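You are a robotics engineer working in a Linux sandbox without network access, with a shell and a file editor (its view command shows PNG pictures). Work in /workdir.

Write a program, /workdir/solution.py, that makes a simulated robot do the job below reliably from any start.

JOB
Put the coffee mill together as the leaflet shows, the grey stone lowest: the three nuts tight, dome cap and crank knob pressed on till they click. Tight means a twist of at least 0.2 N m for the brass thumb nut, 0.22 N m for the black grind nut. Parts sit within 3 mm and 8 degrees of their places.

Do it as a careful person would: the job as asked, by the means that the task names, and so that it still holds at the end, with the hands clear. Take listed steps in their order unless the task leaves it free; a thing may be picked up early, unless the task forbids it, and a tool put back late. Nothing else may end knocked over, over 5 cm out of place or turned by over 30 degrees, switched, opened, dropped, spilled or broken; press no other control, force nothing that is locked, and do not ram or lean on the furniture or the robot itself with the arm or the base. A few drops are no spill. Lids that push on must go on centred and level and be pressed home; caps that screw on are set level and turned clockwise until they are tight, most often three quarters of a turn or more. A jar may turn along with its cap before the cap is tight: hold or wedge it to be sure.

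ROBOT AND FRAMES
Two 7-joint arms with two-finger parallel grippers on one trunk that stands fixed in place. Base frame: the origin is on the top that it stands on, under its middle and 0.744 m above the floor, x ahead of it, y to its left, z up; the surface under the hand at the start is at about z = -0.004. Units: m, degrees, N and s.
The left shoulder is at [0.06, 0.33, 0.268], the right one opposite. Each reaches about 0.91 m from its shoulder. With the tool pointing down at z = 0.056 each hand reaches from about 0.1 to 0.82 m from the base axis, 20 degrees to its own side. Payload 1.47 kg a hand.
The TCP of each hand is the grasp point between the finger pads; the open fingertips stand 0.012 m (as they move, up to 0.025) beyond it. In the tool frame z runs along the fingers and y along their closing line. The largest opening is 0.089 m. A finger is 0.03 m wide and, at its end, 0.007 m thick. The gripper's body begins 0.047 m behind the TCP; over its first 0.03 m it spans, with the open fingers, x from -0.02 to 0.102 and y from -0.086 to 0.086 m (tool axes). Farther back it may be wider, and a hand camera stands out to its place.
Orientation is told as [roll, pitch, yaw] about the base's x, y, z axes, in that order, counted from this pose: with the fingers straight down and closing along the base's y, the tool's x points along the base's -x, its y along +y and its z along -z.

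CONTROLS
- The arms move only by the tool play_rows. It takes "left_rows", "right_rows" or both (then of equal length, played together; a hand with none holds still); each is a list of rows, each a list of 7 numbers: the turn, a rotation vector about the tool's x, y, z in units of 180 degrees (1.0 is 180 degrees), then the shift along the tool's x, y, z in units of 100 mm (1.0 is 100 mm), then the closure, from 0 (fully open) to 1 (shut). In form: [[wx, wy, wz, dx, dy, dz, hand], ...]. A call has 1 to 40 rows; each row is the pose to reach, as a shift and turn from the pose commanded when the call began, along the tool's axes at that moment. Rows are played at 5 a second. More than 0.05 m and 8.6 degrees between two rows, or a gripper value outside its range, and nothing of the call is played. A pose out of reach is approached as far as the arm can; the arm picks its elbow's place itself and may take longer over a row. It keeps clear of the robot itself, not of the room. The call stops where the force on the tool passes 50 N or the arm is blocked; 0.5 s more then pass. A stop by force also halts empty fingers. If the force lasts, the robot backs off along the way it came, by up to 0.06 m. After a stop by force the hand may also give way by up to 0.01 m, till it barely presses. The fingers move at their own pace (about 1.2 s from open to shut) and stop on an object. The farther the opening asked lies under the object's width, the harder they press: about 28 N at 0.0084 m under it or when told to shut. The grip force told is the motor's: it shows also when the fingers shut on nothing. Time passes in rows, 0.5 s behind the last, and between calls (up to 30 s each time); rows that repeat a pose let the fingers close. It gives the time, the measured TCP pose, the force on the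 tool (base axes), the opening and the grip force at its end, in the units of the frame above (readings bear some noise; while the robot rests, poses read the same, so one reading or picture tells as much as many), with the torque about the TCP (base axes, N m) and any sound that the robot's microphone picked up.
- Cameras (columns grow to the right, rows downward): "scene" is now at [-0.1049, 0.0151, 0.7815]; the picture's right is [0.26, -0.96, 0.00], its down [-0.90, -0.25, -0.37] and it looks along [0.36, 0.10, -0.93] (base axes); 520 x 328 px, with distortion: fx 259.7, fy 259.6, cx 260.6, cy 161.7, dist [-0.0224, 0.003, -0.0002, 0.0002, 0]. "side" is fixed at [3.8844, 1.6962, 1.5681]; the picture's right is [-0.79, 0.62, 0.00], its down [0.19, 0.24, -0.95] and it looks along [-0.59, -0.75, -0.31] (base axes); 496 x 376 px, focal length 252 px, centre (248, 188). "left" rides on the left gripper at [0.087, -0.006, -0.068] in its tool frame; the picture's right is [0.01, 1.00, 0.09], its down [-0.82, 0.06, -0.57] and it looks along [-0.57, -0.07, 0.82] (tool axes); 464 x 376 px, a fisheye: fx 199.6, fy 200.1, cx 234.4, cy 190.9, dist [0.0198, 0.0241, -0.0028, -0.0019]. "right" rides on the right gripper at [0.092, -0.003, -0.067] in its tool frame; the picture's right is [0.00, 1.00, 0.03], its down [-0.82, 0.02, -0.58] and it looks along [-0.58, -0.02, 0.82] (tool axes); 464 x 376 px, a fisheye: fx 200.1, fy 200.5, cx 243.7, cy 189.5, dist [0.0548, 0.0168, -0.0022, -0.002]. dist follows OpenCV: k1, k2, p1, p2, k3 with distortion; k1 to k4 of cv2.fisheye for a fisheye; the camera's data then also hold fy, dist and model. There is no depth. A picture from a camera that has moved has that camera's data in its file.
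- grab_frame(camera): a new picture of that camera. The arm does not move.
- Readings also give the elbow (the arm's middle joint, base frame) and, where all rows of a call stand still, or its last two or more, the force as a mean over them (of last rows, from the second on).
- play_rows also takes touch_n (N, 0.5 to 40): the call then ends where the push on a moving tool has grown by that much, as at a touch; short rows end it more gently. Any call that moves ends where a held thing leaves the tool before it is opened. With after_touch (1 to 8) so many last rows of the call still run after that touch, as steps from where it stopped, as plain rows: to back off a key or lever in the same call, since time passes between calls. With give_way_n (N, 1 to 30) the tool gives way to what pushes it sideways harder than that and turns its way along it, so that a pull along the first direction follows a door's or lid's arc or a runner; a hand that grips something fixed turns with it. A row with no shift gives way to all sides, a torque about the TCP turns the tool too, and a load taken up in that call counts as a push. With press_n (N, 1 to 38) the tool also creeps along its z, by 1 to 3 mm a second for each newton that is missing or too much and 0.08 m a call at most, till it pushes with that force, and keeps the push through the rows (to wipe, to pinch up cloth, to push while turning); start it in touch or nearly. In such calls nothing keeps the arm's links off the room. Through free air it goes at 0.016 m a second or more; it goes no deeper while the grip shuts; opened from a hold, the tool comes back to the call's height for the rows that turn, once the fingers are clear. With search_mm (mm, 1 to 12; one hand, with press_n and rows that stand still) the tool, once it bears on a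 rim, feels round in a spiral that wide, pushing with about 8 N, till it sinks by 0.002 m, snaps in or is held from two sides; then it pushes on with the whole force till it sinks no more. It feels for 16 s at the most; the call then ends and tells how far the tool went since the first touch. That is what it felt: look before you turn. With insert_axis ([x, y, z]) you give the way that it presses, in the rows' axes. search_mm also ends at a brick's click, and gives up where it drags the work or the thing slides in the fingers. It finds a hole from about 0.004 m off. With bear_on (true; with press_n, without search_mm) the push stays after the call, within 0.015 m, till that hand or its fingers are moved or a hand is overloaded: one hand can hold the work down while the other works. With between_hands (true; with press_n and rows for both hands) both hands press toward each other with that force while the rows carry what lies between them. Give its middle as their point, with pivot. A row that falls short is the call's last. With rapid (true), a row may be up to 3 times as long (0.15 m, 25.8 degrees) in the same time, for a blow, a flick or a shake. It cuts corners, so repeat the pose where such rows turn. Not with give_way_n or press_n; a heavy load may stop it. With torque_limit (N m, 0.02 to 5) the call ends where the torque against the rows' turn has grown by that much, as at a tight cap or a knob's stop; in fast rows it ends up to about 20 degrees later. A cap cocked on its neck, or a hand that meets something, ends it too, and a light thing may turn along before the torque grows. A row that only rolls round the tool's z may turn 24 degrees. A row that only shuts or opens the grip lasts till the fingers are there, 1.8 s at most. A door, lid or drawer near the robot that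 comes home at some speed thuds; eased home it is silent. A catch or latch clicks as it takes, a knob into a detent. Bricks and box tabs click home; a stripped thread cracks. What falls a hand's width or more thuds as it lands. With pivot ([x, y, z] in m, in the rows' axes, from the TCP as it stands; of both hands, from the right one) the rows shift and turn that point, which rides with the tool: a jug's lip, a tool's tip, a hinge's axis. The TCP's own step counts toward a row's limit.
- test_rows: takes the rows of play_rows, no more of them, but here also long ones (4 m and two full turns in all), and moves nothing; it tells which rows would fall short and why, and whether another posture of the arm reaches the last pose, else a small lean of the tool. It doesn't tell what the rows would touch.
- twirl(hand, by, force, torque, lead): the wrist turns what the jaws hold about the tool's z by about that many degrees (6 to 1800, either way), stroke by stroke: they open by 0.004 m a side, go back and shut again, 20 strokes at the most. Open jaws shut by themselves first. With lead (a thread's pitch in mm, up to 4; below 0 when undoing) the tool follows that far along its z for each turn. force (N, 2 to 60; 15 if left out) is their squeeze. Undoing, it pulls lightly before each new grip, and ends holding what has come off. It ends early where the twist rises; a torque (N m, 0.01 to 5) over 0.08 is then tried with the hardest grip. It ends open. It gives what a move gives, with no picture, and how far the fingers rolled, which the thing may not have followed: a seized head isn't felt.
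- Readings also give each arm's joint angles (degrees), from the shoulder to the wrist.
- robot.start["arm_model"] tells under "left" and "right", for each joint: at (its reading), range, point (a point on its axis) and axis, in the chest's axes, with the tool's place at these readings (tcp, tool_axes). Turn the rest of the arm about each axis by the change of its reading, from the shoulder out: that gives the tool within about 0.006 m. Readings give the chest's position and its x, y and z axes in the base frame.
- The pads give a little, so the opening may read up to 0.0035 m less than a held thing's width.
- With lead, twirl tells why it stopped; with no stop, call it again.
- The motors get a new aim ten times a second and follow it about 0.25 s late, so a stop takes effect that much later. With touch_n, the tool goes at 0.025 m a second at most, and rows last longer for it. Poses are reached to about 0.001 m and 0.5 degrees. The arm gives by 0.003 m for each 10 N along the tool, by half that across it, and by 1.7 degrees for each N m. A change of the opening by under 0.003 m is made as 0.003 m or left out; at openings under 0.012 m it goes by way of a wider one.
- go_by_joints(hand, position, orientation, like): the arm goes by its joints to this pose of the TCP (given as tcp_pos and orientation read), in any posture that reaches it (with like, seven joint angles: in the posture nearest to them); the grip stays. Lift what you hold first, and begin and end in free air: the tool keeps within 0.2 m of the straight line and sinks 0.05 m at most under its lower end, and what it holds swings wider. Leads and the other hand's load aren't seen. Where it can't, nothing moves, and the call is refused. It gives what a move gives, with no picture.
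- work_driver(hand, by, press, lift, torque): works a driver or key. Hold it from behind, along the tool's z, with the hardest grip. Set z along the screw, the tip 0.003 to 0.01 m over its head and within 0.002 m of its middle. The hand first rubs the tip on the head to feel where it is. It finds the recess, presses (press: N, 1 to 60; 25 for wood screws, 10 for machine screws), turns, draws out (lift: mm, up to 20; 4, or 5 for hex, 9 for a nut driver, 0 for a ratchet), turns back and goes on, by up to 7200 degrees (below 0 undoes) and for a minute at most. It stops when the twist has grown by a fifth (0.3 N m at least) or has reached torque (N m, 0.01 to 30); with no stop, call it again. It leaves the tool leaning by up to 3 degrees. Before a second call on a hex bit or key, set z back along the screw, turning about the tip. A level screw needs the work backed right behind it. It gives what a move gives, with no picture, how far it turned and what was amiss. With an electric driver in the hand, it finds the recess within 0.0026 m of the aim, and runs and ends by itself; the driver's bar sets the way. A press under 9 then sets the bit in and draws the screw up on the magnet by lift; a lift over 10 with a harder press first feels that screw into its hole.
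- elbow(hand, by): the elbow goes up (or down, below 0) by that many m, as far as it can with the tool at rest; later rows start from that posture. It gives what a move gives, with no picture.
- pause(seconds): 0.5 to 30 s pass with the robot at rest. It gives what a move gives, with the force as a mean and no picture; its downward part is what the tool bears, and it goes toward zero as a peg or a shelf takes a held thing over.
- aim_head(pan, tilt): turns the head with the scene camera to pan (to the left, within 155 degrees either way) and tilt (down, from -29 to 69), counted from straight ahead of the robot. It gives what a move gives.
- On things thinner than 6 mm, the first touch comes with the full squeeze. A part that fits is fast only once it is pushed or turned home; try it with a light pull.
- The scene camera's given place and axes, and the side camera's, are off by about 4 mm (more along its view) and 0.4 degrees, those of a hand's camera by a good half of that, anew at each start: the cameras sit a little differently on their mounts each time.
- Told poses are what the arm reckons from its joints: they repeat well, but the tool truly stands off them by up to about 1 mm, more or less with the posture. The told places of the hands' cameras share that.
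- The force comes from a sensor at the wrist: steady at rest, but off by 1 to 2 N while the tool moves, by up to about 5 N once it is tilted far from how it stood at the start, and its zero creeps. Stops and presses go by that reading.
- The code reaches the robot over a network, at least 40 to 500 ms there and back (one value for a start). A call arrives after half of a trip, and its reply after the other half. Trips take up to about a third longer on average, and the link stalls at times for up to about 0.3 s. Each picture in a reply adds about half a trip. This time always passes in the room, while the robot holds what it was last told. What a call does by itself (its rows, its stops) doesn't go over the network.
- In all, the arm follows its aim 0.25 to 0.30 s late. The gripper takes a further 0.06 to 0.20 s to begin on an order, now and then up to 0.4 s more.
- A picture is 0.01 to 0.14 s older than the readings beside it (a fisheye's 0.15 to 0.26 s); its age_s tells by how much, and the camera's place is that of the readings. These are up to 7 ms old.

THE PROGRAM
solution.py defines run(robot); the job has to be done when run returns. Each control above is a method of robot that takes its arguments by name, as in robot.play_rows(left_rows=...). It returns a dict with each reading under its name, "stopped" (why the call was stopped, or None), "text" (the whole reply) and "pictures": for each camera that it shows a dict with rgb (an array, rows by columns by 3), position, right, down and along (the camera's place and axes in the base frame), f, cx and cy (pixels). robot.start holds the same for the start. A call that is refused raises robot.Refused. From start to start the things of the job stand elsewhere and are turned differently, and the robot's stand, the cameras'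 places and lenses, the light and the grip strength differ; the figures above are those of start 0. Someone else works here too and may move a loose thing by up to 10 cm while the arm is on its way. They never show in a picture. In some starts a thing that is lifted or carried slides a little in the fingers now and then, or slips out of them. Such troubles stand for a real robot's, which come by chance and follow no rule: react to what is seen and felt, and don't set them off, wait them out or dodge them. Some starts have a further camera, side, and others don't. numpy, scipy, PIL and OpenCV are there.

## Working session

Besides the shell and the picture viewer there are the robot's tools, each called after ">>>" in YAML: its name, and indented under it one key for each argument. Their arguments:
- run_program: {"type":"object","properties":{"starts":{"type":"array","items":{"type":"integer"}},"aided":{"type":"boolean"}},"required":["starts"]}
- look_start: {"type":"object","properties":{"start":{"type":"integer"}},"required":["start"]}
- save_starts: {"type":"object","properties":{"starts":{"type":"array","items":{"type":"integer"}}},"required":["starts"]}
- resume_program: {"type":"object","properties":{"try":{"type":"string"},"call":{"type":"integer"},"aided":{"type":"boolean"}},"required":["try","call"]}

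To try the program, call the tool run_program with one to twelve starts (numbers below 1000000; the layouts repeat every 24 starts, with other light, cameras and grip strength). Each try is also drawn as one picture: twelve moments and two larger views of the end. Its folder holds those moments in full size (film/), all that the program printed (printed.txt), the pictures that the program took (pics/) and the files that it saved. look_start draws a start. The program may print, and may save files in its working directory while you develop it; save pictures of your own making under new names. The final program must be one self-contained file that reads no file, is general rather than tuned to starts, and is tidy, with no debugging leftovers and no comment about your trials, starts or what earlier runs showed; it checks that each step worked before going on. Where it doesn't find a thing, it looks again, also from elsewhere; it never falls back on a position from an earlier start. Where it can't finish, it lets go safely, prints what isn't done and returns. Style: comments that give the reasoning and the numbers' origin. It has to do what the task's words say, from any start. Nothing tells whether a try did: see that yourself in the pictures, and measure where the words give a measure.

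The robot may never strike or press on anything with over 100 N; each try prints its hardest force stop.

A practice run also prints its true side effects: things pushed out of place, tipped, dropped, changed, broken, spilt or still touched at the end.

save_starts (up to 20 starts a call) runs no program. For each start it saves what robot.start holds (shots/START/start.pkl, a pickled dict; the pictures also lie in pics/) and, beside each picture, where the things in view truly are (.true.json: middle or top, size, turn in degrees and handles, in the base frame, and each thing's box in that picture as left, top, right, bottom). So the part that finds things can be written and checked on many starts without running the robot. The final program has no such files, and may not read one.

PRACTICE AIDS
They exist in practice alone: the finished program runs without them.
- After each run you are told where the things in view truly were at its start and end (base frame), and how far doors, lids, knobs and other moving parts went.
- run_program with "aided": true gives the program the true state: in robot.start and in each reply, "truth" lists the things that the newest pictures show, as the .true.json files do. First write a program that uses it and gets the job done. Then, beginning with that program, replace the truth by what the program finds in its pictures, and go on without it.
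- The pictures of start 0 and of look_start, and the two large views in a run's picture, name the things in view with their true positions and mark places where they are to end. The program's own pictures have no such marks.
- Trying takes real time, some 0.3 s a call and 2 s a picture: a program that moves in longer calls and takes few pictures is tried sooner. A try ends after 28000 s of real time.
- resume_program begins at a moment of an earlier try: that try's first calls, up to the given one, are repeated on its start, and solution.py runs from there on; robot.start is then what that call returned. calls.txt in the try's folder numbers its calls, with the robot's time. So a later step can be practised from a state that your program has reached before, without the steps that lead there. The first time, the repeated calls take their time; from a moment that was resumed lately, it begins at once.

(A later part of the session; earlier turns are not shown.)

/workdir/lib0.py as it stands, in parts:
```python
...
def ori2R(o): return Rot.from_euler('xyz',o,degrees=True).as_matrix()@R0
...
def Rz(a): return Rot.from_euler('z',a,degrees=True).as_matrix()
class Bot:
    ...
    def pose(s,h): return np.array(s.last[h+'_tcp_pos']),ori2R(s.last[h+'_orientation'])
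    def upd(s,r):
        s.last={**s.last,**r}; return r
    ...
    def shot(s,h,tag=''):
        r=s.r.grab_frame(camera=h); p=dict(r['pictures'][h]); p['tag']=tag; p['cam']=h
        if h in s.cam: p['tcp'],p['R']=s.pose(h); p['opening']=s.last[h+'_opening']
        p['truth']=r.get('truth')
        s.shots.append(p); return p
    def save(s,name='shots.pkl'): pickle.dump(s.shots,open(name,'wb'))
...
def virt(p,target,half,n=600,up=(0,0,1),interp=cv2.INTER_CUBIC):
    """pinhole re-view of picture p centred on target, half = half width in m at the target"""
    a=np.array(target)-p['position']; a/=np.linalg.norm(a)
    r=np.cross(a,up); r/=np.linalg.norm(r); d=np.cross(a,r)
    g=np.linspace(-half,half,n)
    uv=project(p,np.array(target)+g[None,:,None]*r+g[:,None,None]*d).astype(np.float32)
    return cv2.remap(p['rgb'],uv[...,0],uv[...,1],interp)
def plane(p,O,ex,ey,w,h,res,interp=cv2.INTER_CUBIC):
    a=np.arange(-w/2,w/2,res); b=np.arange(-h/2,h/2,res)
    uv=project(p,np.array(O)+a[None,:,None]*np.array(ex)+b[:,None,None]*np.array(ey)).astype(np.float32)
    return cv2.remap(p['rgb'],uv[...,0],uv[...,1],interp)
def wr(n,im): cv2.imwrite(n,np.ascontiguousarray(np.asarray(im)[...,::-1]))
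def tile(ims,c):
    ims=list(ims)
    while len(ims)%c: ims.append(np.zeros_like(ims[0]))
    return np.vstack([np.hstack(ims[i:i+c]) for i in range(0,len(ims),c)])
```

View /workdir/v/a.png

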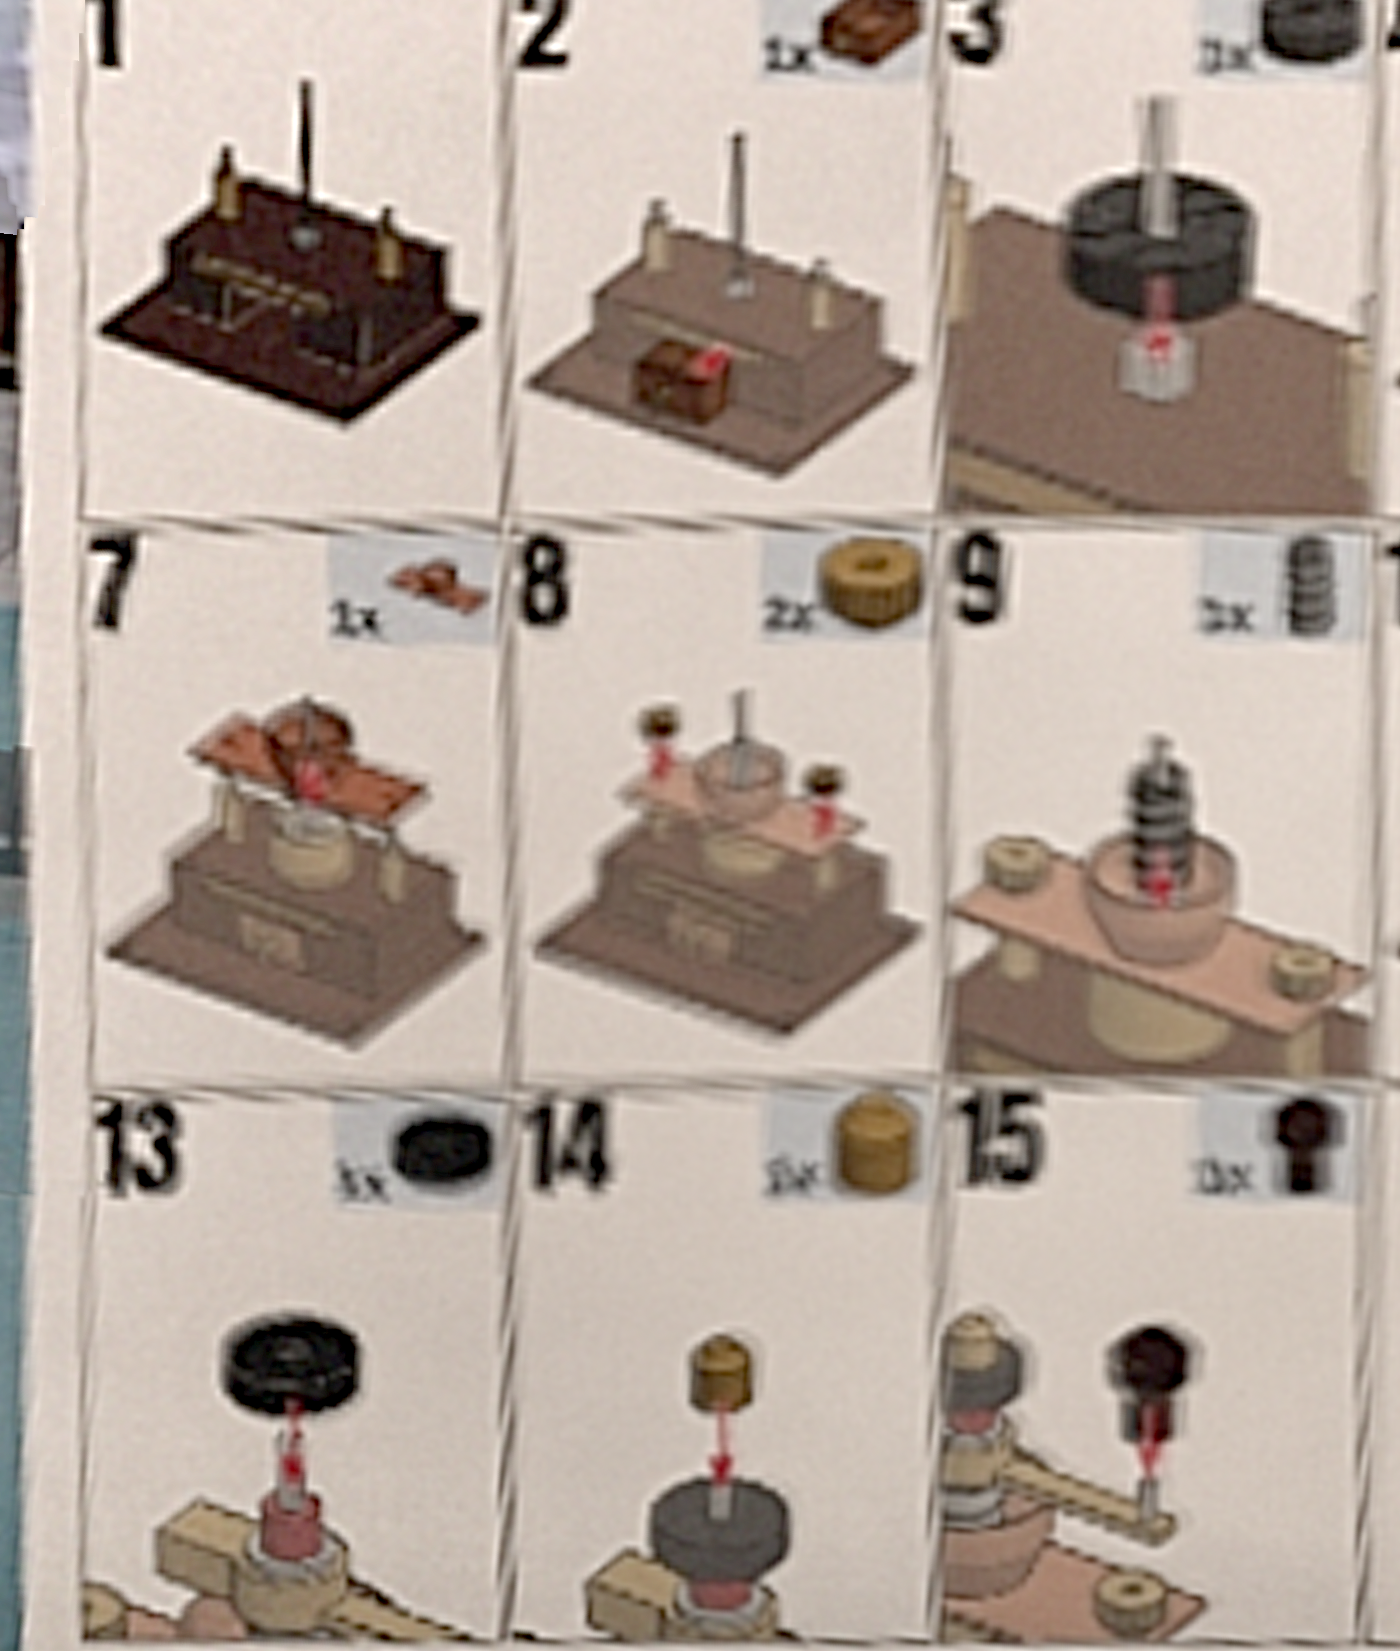

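View /workdir/v/b.png

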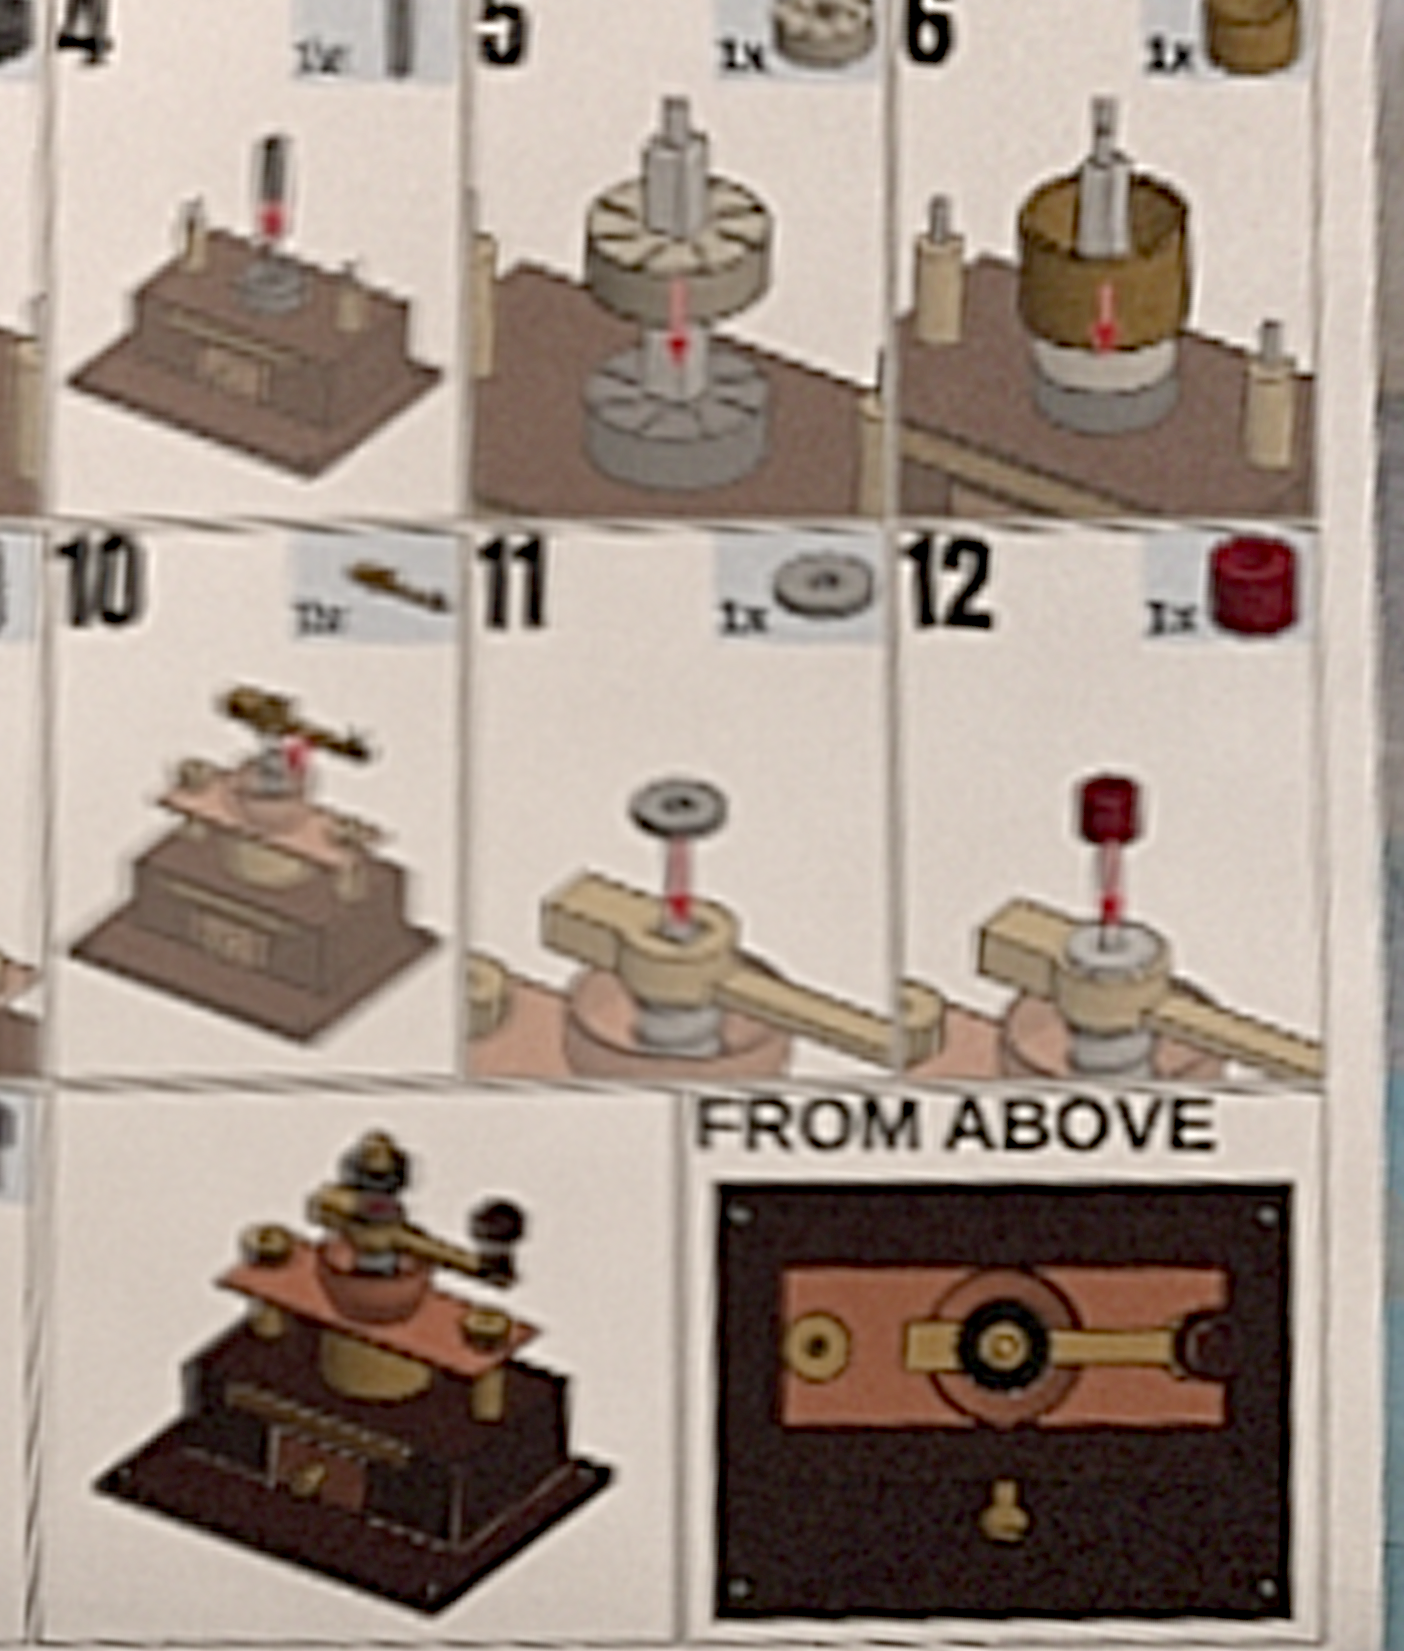

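```bash
cd /workdir
cat >> lib0.py <<'E'
SH={'left':np.array([0.06,0.33]),'right':np.array([0.06,-0.33])}
def wrap(a): return (a+180)%360-180
def toolR(phi,tilt=0):
    """camera side at azimuth phi; tilt>0: fingers point away from the camera side (hand leans to the camera side)"""
    return Rz(phi+180)@ori2R([0,-tilt,0])
def play_path(s,h,poses,**kw):
    i=0
    while i<len(poses):
        P,Rc=s.pose(h)
        rows=[[*map(float,Rot.from_matrix(Rc.T@R).as_rotvec()/np.pi),*map(float,Rc.T@(p-P)*10),s.grip[h]] for p,R in poses[i:i+20]]
        r=s.upd(s.r.play_rows(**{h+'_rows':rows},**kw)); i+=20
        if r['stopped']: print('STOP',r['stopped']); break
    return r
def goto(s,h,pos,phi,tilt=0,zs=0.3):
    P,R=s.pose(h); pos=np.array(pos,float)
    phi0=np.degrees(np.arctan2(R[1,1],R[0,1]))+90; t0=-np.degrees(np.arcsin(R[2,0]))
    def pol(p,f,t):
        d=p[:2]-SH[h]; b=np.degrees(np.arctan2(d[1],d[0])); return np.array([b,np.hypot(*d),p[2],wrap(f-b),t])
    a,c=pol(P,phi0,t0),pol(pos,phi,tilt)
    z=max(zs,min(a[2],c[2])); a2=a.copy(); a2[2]=max(z,a[2]); c2=c.copy(); c2[2]=max(z,c[2]); poses=[]
    for u,v in ((a,a2),(a2,c2),(c2,c)):
        d=v-u; n=int(np.ceil(max(np.linalg.norm([np.radians(d[0])*max(u[1],v[1]),d[1],d[2]])/0.04,np.hypot(d[0]+d[3],d[4])/7.5)))
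        for k in range(1,n+1):
            q=u+d*k/n; b=np.radians(q[0]); poses.append((np.array([*(SH[h]+q[1]*np.array([np.cos(b),np.sin(b)])),q[2]]),toolR(q[0]+q[3],q[4])))
    if not poses: return s.last
    r=play_path(s,h,poses); P,R=s.pose(h)
    if np.linalg.norm(P-pos)>0.002: print('goto short',h,pos,P,s.last[h+'_joint angles'])
    return r
def look(s,h,T,phi,el,d,tilt=0,zs=0.3,tag=''):
    C=np.array(T)+d*np.array([np.cos(np.radians(el))*np.cos(np.radians(phi)),np.cos(np.radians(el))*np.sin(np.radians(phi)),np.sin(np.radians(el))])
    goto(s,h,C-toolR(phi,tilt)@s.cam[h][0],phi,tilt,zs)
    s.upd(s.r.pause(seconds=0.5))
    p=s.shot(h,tag); p['T']=np.array(T); return p
Bot.goto=goto; Bot.look=look; Bot.play_path=play_path
E
python3 -c "
from lib0 import *
print(toolR(0,20).round(2))
s=pickle.load(open('shots/13/start.pkl','rb'))
im=plane(s['pictures']['scene'],[0.35,0.1,0.0],[0,-1,0],[-1,0,0],0.4,0.4,0.0005); im=((im/255)**.6*255).astype(np.uint8); im[::100]=255; im[:,::100]=255; wr('v/a.png',im)"
cat > solution.py <<'E'
import sys,os; sys.path.insert(0,'/workdir')
from lib0 import *
def run(robot):
    b=Bot(robot); TR=robot.start['truth']
    b.goto('left',[0.2,0.65,0.35],60)
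    M=np.array([0.335,0.07,0.0])
    for phi in (-110,-80,-20,40,100,160,190):
        b.look('right',M+[0,0,0.05],phi,80,0.28,zs=0.24,tag='mill top'); print(b.last['right_joint angles'])
    for phi in (190,145,100,55,10,-35,-80,-125):
        b.look('right',M+[0,0,0.15],phi,52,0.19,zs=0.22,tag='mill obl')
    b.look('right',M+[-0.05,0,0.03],190,30,0.2,zs=0.24,tag='mill front')
    b.look('right',M+[-0.05,0,0.03],190,20,0.2,tilt=20,zs=0.0,tag='mill front')
    b.look('right',M+[0,0,0.12],190,15,0.16,tilt=30,zs=0.0,tag='mill front')
    b.look('right',M+[0,0,0.16],190,5,0.15,tilt=30,zs=0.0,tag='mill front')
    for h in ('right','left'):
        zs=0.3
        for t in TR:
            c=np.array(t['centre'])
            if t['name']=='leaflet' or (c[1]>0.1)!=(h=='left'): continue
            d=c[:2]-M[:2]; away=np.degrees(np.arctan2(d[1],d[0]))
            if 'drawer' in t['name']: away=100
            top=t['foot_top_z'][1]
            d=c[:2]-SH[h]; br=np.degrees(np.arctan2(d[1],d[0]))
            ph=br+np.clip(wrap(away-br),-150,150)
            b.look(h,[c[0],c[1],top],ph,46,0.125,zs=0.28,tag=t['name'])
            ph=br+np.clip(wrap(away+180-br),-150,150)
            b.look(h,[c[0],c[1],top],ph,85,0.12,zs=0.2,tag=t['name'])
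        b.goto(h,[0.2,0.65 if h=='left' else -0.65,0.35],60 if h=='left' else -60)
    b.save()
E
```

```text
[[ 0.94 -0.   -0.34]
 [-0.   -1.    0.  ]
 [-0.34  0.   -0.94]]
```

View /workdir/v/a.png

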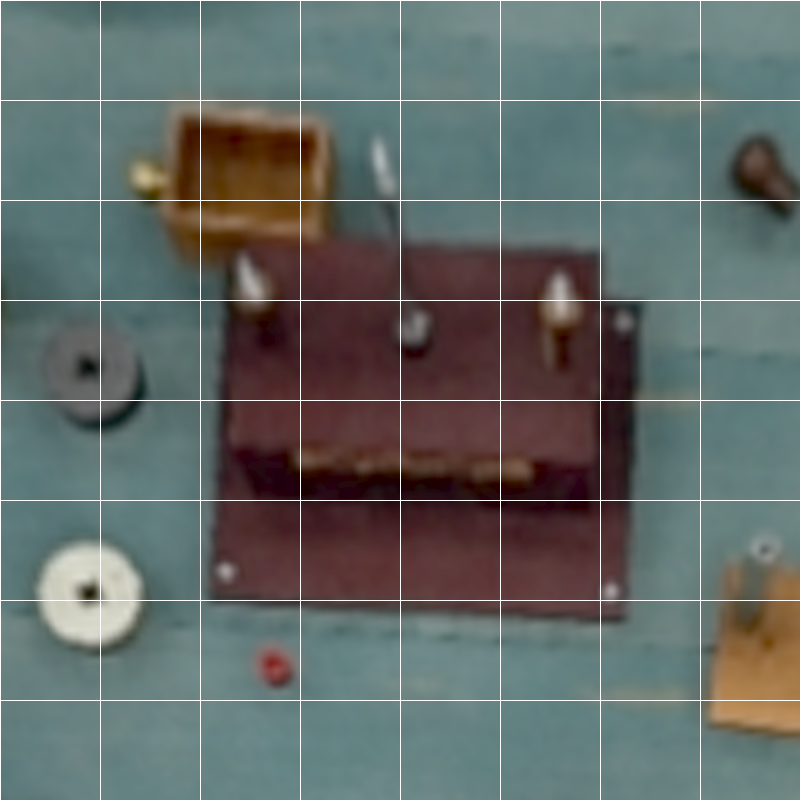

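>>> save_starts:
  starts: [24,28,37,61,52,1013]

```text
shots/24: start.pkl, pics/000_scene.true.json, pics/000_right.true.json, pics/000_left.true.json
shots/28: start.pkl, pics/000_scene.true.json, pics/000_right.true.json, pics/000_left.true.json, pics/000_side.true.json
shots/37: start.pkl, pics/000_scene.true.json, pics/000_right.true.json, pics/000_left.true.json
shots/61: start.pkl, pics/000_scene.true.json, pics/000_right.true.json, pics/000_left.true.json
shots/52: start.pkl, pics/000_scene.true.json, pics/000_right.true.json, pics/000_left.true.json
shots/1013: start.pkl, pics/000_scene.true.json, pics/000_right.true.json, pics/000_left.true.json
```

```bash
cd /workdir; sed -i 's/M=np.array(\[0.335,0.07,0.0\])/M=np.array([0.345,0.087,0.0])/' solution.py; cat >> lib0.py <<'E'
def truth_of(i):
    import glob,json
    T={}
    for f in sorted(glob.glob(f'/workdir/shots/{i}/pics/*.true.json')):
        for t in json.load(open(f))['things']: T[(t['name'],tuple(t['centre']))]=t
    return list(T.values())
E
python3 -c "
from lib0 import *
for i in (13,37,61,4,28,52,0,24,5,1013):
    s=pickle.load(open(f'shots/{i}/start.pkl','rb'))
    print(i,s['left_tcp_pos'],s['pictures']['left']['f'],[(t['name'][:6],t['centre'],t['size'][0],t['yaw'],t['tilt']) for t in truth_of(i) if t['name'] in('copper hopper','brass thumb nut')])
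for i in range(0,24):
    s=pickle.load(open(f'shots/{i}/start.pkl','rb')); o=''
    for h in ('left','right'):
        p=s['pictures'][h]; R=ori2R(s[h+'_orientation']); o+=str((R.T@(p['position']-s[h+'_tcp_pos'])*1000).round(1))+str((R.T@p['along']).round(2))
    if i%3==0: print(i,o)
"
```

```text
13 [0.3749, 0.2716, 0.3337] 221.4 [('copper', [0.548, 0.433, 0.014], 0.159, -83.0, 0), ('brass ', [0.38, -0.213, 0.003], 0.025, 147.0, 0), ('brass ', [0.448, -0.195, 0.003], 0.025, 64.0, 0)]
37 [0.3326, 0.2063, 0.419] 220.1 [('copper', [0.548, 0.433, 0.014], 0.159, -83.0, 0), ('brass ', [0.38, -0.213, 0.003], 0.025, 147.0, 0), ('brass ', [0.448, -0.195, 0.003], 0.025, 64.0, 0)]
61 [0.3719, 0.2749, 0.33] 207.8 [('copper', [0.548, 0.433, 0.014], 0.159, -83.0, 0), ('brass ', [0.38, -0.213, 0.003], 0.025, 147.0, 0), ('brass ', [0.448, -0.195, 0.003], 0.025, 64.0, 0)]
4 [0.3471, 0.4482, 0.3485] 210.4 [('copper', [0.424, 0.546, 0.01], 0.158, 49.0, 0), ('brass ', [0.391, 0.041, -0.001], 0.025, -97.0, 0), ('brass ', [0.226, 0.124, 0.003], 0.025, 85.0, 90)]
28 [0.3224, 0.4865, 0.4251] 205.7 [('copper', [0.424, 0.545, 0.01], 0.158, 49.0, 0), ('brass ', [0.391, 0.041, -0.001], 0.025, -97.0, 0), ('brass ', [0.226, 0.124, 0.003], 0.025, 85.0, 90)]
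52 [0.3643, 0.5567, 0.382] 217.4 [('copper', [0.424, 0.546, 0.01], 0.158, 49.0, 0), ('brass ', [0.391, 0.041, -0.001], 0.025, -97.0, 0), ('brass ', [0.226, 0.124, 0.003], 0.025, 85.0, 90)]
0 [0.3857, 0.2563, 0.3374] 199.6 [('copper', [0.268, -0.067, 0.015], 0.169, -117.0, 0), ('brass ', [0.485, 0.557, 0.004], 0.026, 91.0, 0), ('brass ', [0.335, 0.452, 0.004], 0.026, 96.0, 0)]
24 [0.3632, 0.287, 0.3353] 212.9 [('copper', [0.268, -0.067, 0.015], 0.169, -117.0, 0), ('brass ', [0.485, 0.557, 0.004], 0.026, 91.0, 0), ('brass ', [0.335, 0.452, 0.004], 0.026, 96.0, 0)]
5 [0.3916, -0.0018, 0.3826] 220.5 [('copper', [0.191, 0.085, 0.015], 0.154, -99.0, 0), ('brass ', [0.527, -0.044, 0.005], 0.024, -122.0, 0), ('brass ', [0.632, -0.396, 0.005], 0.024, 157.0, 0)]
1013 [0.3914, -0.018, 0.4276] 208.9 [('copper', [0.191, 0.085, 0.015], 0.154, -99.0, 0), ('brass ', [0.527, -0.044, 0.005], 0.024, -122.0, 0), ('brass ', [0.632, -0.396, 0.005], 0.024, 157.0, 0)]
0 [ 87.3  -4.1 -69.3][-0.57 -0.07  0.82][ 92.8  -3.2 -68.4][-0.58 -0.02  0.82]
3 [ 86.   -2.  -71.3][-0.46  0.02  0.89][ 85.    3.2 -68. ][-0.56 -0.01  0.83]
6 [ 86.9  -1.1 -64.9][-0.53  0.04  0.85][ 85.5  -4.1 -64.9][-0.51  0.04  0.86]
9 [ 93.9   3.  -71.6][-0.56  0.03  0.83][ 86.3   2.1 -70. ][-0.54 -0.05  0.84]
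12 [ 89.3  -0.5 -68.7][-0.45 -0.    0.89][ 92.5  -4.  -68.8][-0.52  0.02  0.86]
15 [ 84.3   7.  -65.6][-0.55  0.01  0.84][ 85.6  -2.6 -67.6][-0.54 -0.01  0.84]
18 [ 82.7  -1.7 -65.7][-0.5  -0.04  0.87][ 84.4  -2.3 -65.3][-0.47 -0.04  0.88]
21 [ 87.6  -3.3 -69.8][-0.5   0.02  0.86][ 89.    3.5 -68.3][-0.51  0.05  0.86]
```

>>> run_program:
  starts: [13]
  aided: true

```text
start 13: the program ran to its end; ended at 385 s after 188 calls; force stops 1, the hardest at 80 N; side effects: none; picture: runs/006_start13/film.png
truly, at the start (base frame, m): grounds drawer middle [0.449, 0.181, 0.012], turned 174.0 degrees; grey bed stone middle [0.362, 0.251, 0.004], turned 77.0 degrees; white runner stone middle [0.251, 0.25, 0.004], turned -66.0 degrees; square drive sleeve middle [0.242, -0.075, 0.042], turned 142.0 degrees; stone casing middle [0.406, 0.327, 0.014], turned -112.0 degrees; copper hopper middle [0.548, 0.433, 0.014], turned -83.0 degrees; feed worm middle [0.379, 0.443, 0.02], turned 173.0 degrees; mill crank middle [0.291, 0.379, 0.006], turned -77.0 degrees; thrust washer middle [0.224, -0.138, 0.013], turned -83.0 degrees; red spacer middle [0.219, 0.16, 0.002], turned -18.0 degrees; brass thumb nut middle [0.38, -0.213, 0.003], turned 147.0 degrees; brass thumb nut middle [0.448, -0.195, 0.003], turned 64.0 degrees; black grind nut middle [0.398, -0.304, 0.002], turned -38.0 degrees; dome cap middle [0.609, -0.18, 0.004], turned -12.0 degrees; crank knob middle [0.46, -0.083, 0.009], turned -127.0 degrees; leaflet middle [0.685, 0.098, 0.123], turned -81.0 degrees
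truly, at the end (base frame, m): grounds drawer middle [0.449, 0.181, 0.012], turned 174.0 degrees; grey bed stone middle [0.362, 0.251, 0.004], turned 77.0 degrees; white runner stone middle [0.251, 0.25, 0.004], turned -66.0 degrees; square drive sleeve middle [0.242, -0.075, 0.042], turned 142.0 degrees; stone casing middle [0.406, 0.327, 0.014], turned -112.0 degrees; copper hopper middle [0.548, 0.433, 0.014], turned -83.0 degrees; feed worm middle [0.379, 0.443, 0.02], turned 173.0 degrees; mill crank middle [0.291, 0.379, 0.006], turned -77.0 degrees; thrust washer middle [0.224, -0.138, 0.013], turned -83.0 degrees; red spacer middle [0.219, 0.16, 0.002], turned -18.0 degrees; brass thumb nut middle [0.38, -0.213, 0.003], turned 147.0 degrees; brass thumb nut middle [0.499, -0.258, 0.003], turned 66.0 degrees; black grind nut middle [0.398, -0.304, 0.002], turned -38.0 degrees; dome cap middle [0.609, -0.18, 0.004], turned -12.0 degrees; crank knob middle [0.46, -0.083, 0.009], turned -127.0 degrees
[52.4, 13.1, 4.2, 95.8, -0.8, 71.4, 166.5]
[51.3, 11.4, 7.6, 98.1, -1.8, 70.4, 139.6]
[47.9, 5.0, 12.5, 106.4, -1.2, 68.5, 80.7]
[44.3, -0.6, 12.9, 112.7, 0.1, 68.0, 17.2]
[41.6, 0.3, 11.4, 111.7, -0.1, 68.1, -47.0]
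[39.1, 7.2, 13.3, 103.5, -1.7, 69.6, -107.1]
[43.6, 10.2, 9.8, 99.9, -1.9, 70.0, -136.3]
STOP stopped in row 2 (left hand): the force on the tool passed its limit at 80 N (the readings are from after the stop); the commanded pose is now the measured one
goto short left [0.44581509 0.18191545 0.04876305] [0.4461 0.1822 0.0676] [2.8, 6.3, 18.0, 139.6, -3.3, 35.1, 123.1]
goto short left [0.21615216 0.31638789 0.06138894] [0.2171 0.3173 0.0737] [52.5, -115.6, -73.8, 181.2, -73.4, 115.6, -6.3]
goto short left [0.15566754 0.20013381 0.05738894] [0.1565 0.199  0.0639] [100.1, -115.6, -79.3, 181.0, -78.3, 115.3, 71.4]
```

```bash
cd /workdir; python3 -c "
from lib0 import *
S=pickle.load(open('runs/006_start13/shots.pkl','rb'))
print([(i,p['tag']) for i,p in enumerate(S)])
g=lambda im:((im/255)**.7*255).astype(np.uint8)
wr('v/a.png',tile([g(cv2.resize(p['rgb'][::-1,::-1],None,fx=1.7,fy=1.7,interpolation=cv2.INTER_CUBIC)) for p in [S[5],S[7],S[16],S[17]]],2))
wr('v/b.png',tile([g(virt(p,p['T']-[0,0,0.008],0.09 if any(k in p['tag'] for k in('hopper','mill','drawer')) else 0.045 if any(k in p['tag'] for k in ('stone','worm','sleeve')) else 0.028,260)) for p in S[19:]],6))
"
```

```text
[(0, 'mill top'), (1, 'mill top'), (2, 'mill top'), (3, 'mill top'), (4, 'mill top'), (5, 'mill top'), (6, 'mill top'), (7, 'mill obl'), (8, 'mill obl'), (9, 'mill obl'), (10, 'mill obl'), (11, 'mill obl'), (12, 'mill obl'), (13, 'mill obl'), (14, 'mill obl'), (15, 'mill front'), (16, 'mill front'), (17, 'mill front'), (18, 'mill front'), (19, 'square drive sleeve'), (20, 'square drive sleeve'), (21, 'thrust washer'), (22, 'thrust washer'), (23, 'brass thumb nut'), (24, 'brass thumb nut'), (25, 'brass thumb nut'), (26, 'brass thumb nut'), (27, 'black grind nut'), (28, 'black grind nut'), (29, 'dome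 cap'), (30, 'dome cap'), (31, 'crank knob'), (32, 'crank knob'), (33, 'grounds drawer'), (34, 'grounds drawer'), (35, 'grey bed stone'), (36, 'grey bed stone'), (37, 'white runner stone'), (38, 'white runner stone'), (39, 'stone casing'), (40, 'stone casing'), (41, 'copper hopper'), (42, 'copper hopper'), (43, 'feed worm'), (44, 'feed worm'), (45, 'mill crank'), (46, 'mill crank'), (47, 'red spacer'), (48, 'red spacer')]
```

View /workdir/v/a.png

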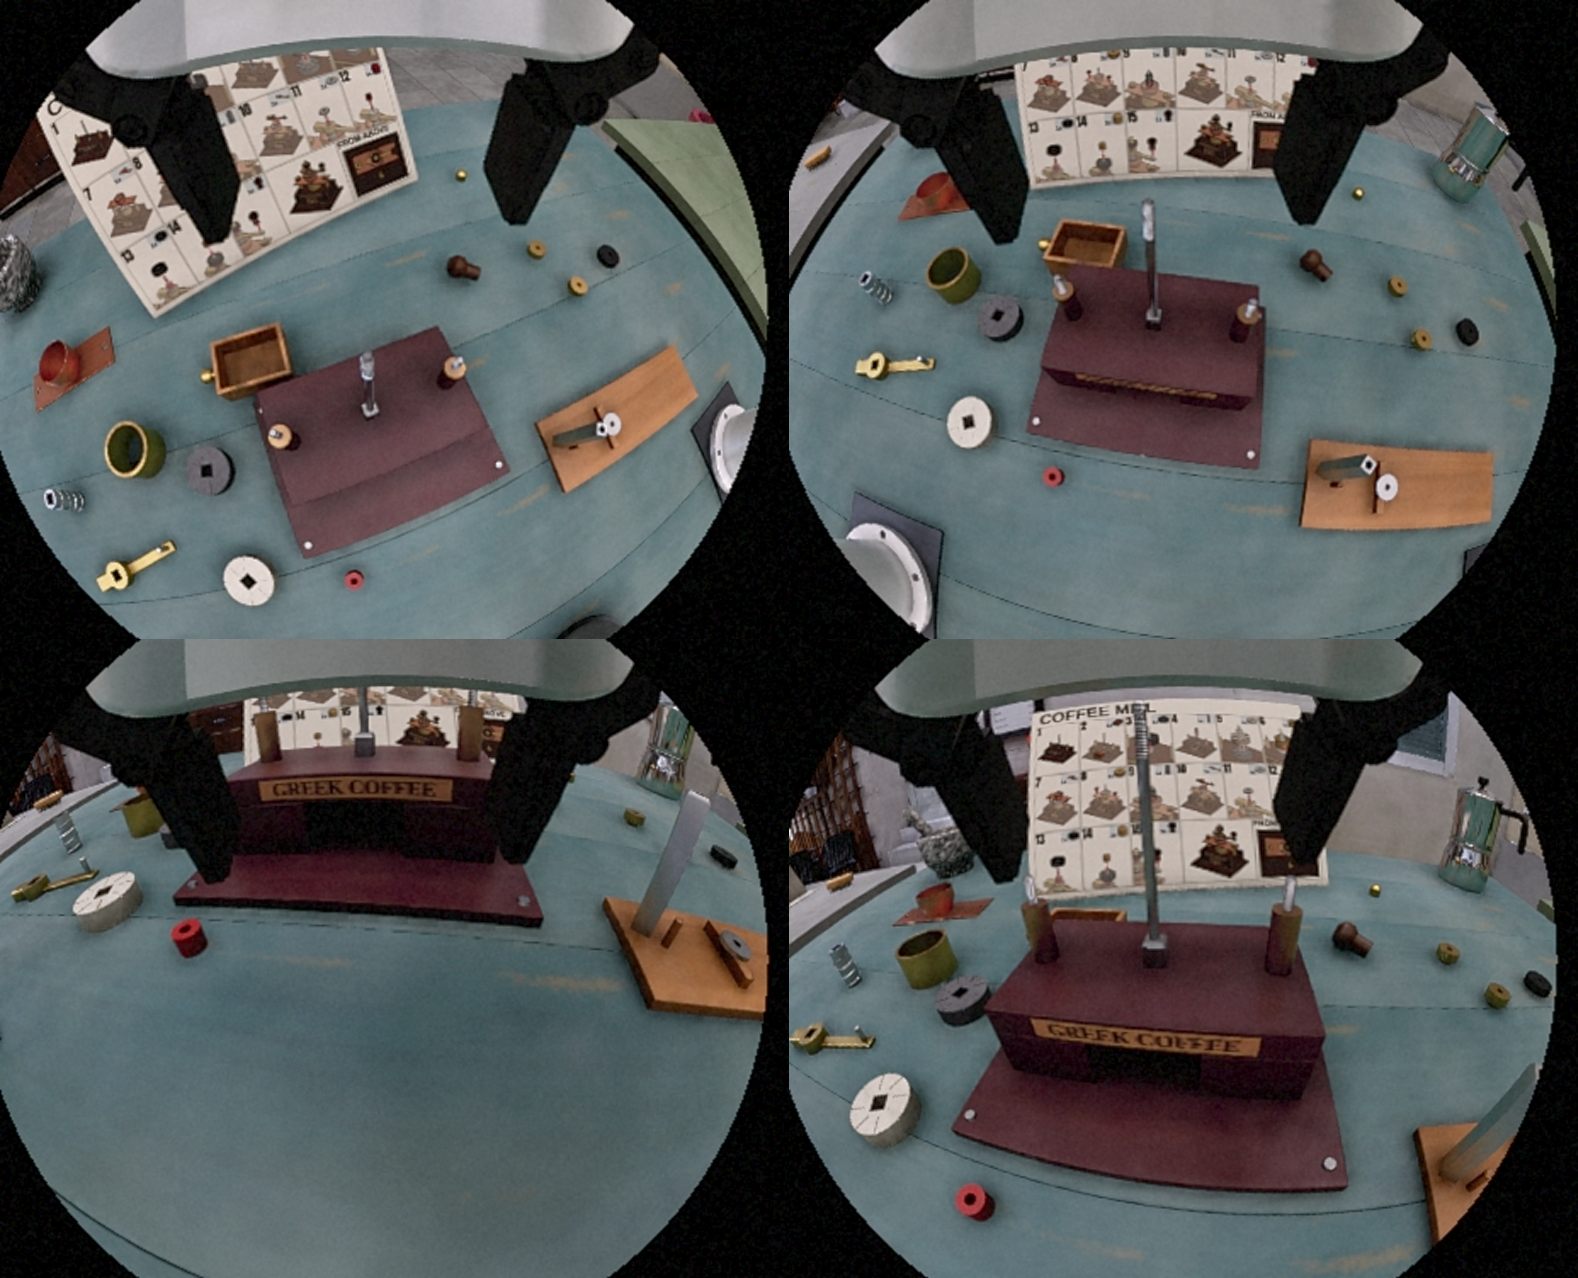

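View /workdir/v/b.png

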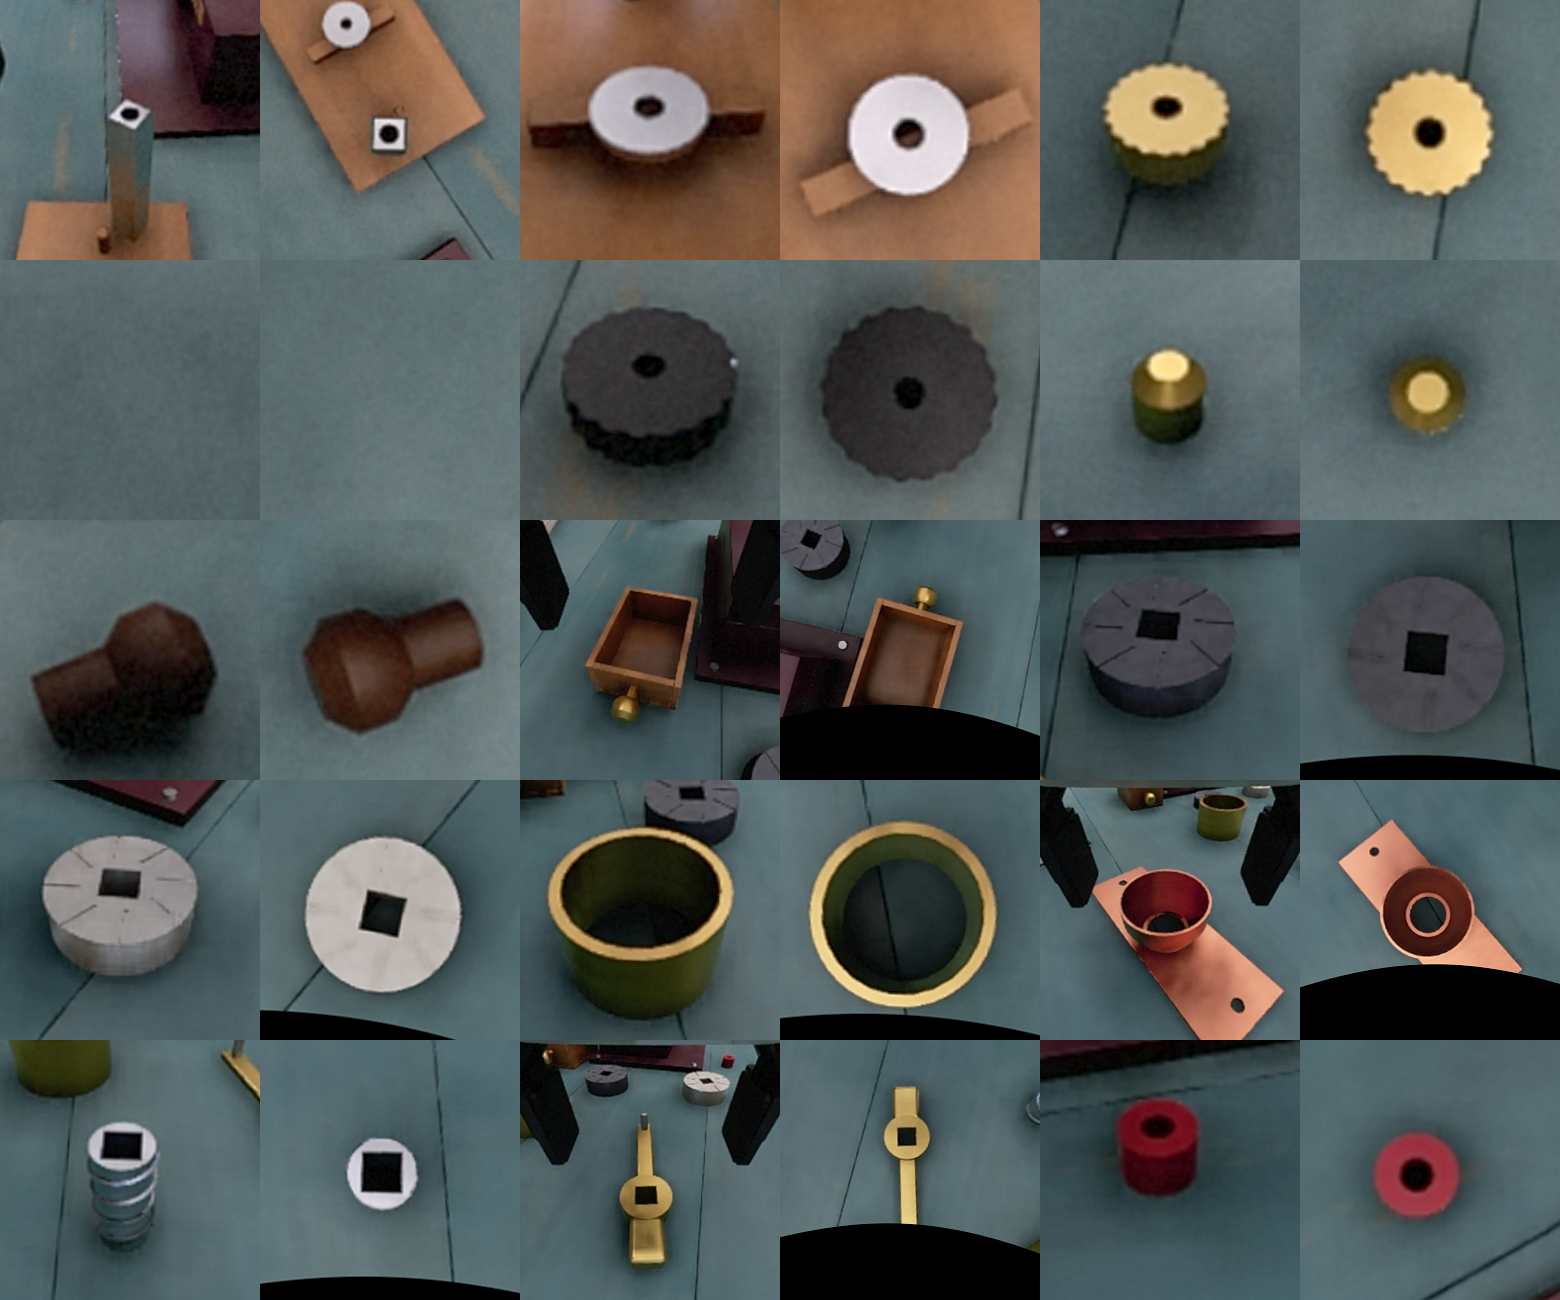

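```bash
cd /workdir
cat > t2.py <<'E'
from lib0 import *
S=pickle.load(open('runs/006_start13/shots.pkl','rb'))
g=lambda im:((im/255)**.6*255).astype(np.uint8)
a=np.radians(-93); ex=np.array([np.cos(a),np.sin(a),0]); ey=np.array([-ex[1],ex[0],0]); O=np.array([0.35,0.087,-0.004]); ez=np.array([0,0,1.])
def grid(im):
    im=im.copy(); c=im.shape[0]//2; d=im.shape[1]//2
    for k in range(-10,11):
        for l in range(-10,11): cv2.circle(im,(d+60*k,c+60*l),2 if k*l else 3,(0,255,0),-1)
    return im
r=1/3000
wr('v/a.png',tile([grid(g(plane(S[5],O+ez*0.008,ex,-ey,.26,.22,r))),grid(g(plane(S[5],O+ez*0.06,ex,-ey,.26,.22,r))),grid(g(plane(S[17],O+ez*0.1,ex,-ez,.26,.22,r))),grid(g(plane(S[15],O+ez*0.04-ey*0.046,ex,-ez,.26,.22,r)))],2))
E
python3 t2.py
```

```text
(no output)
```

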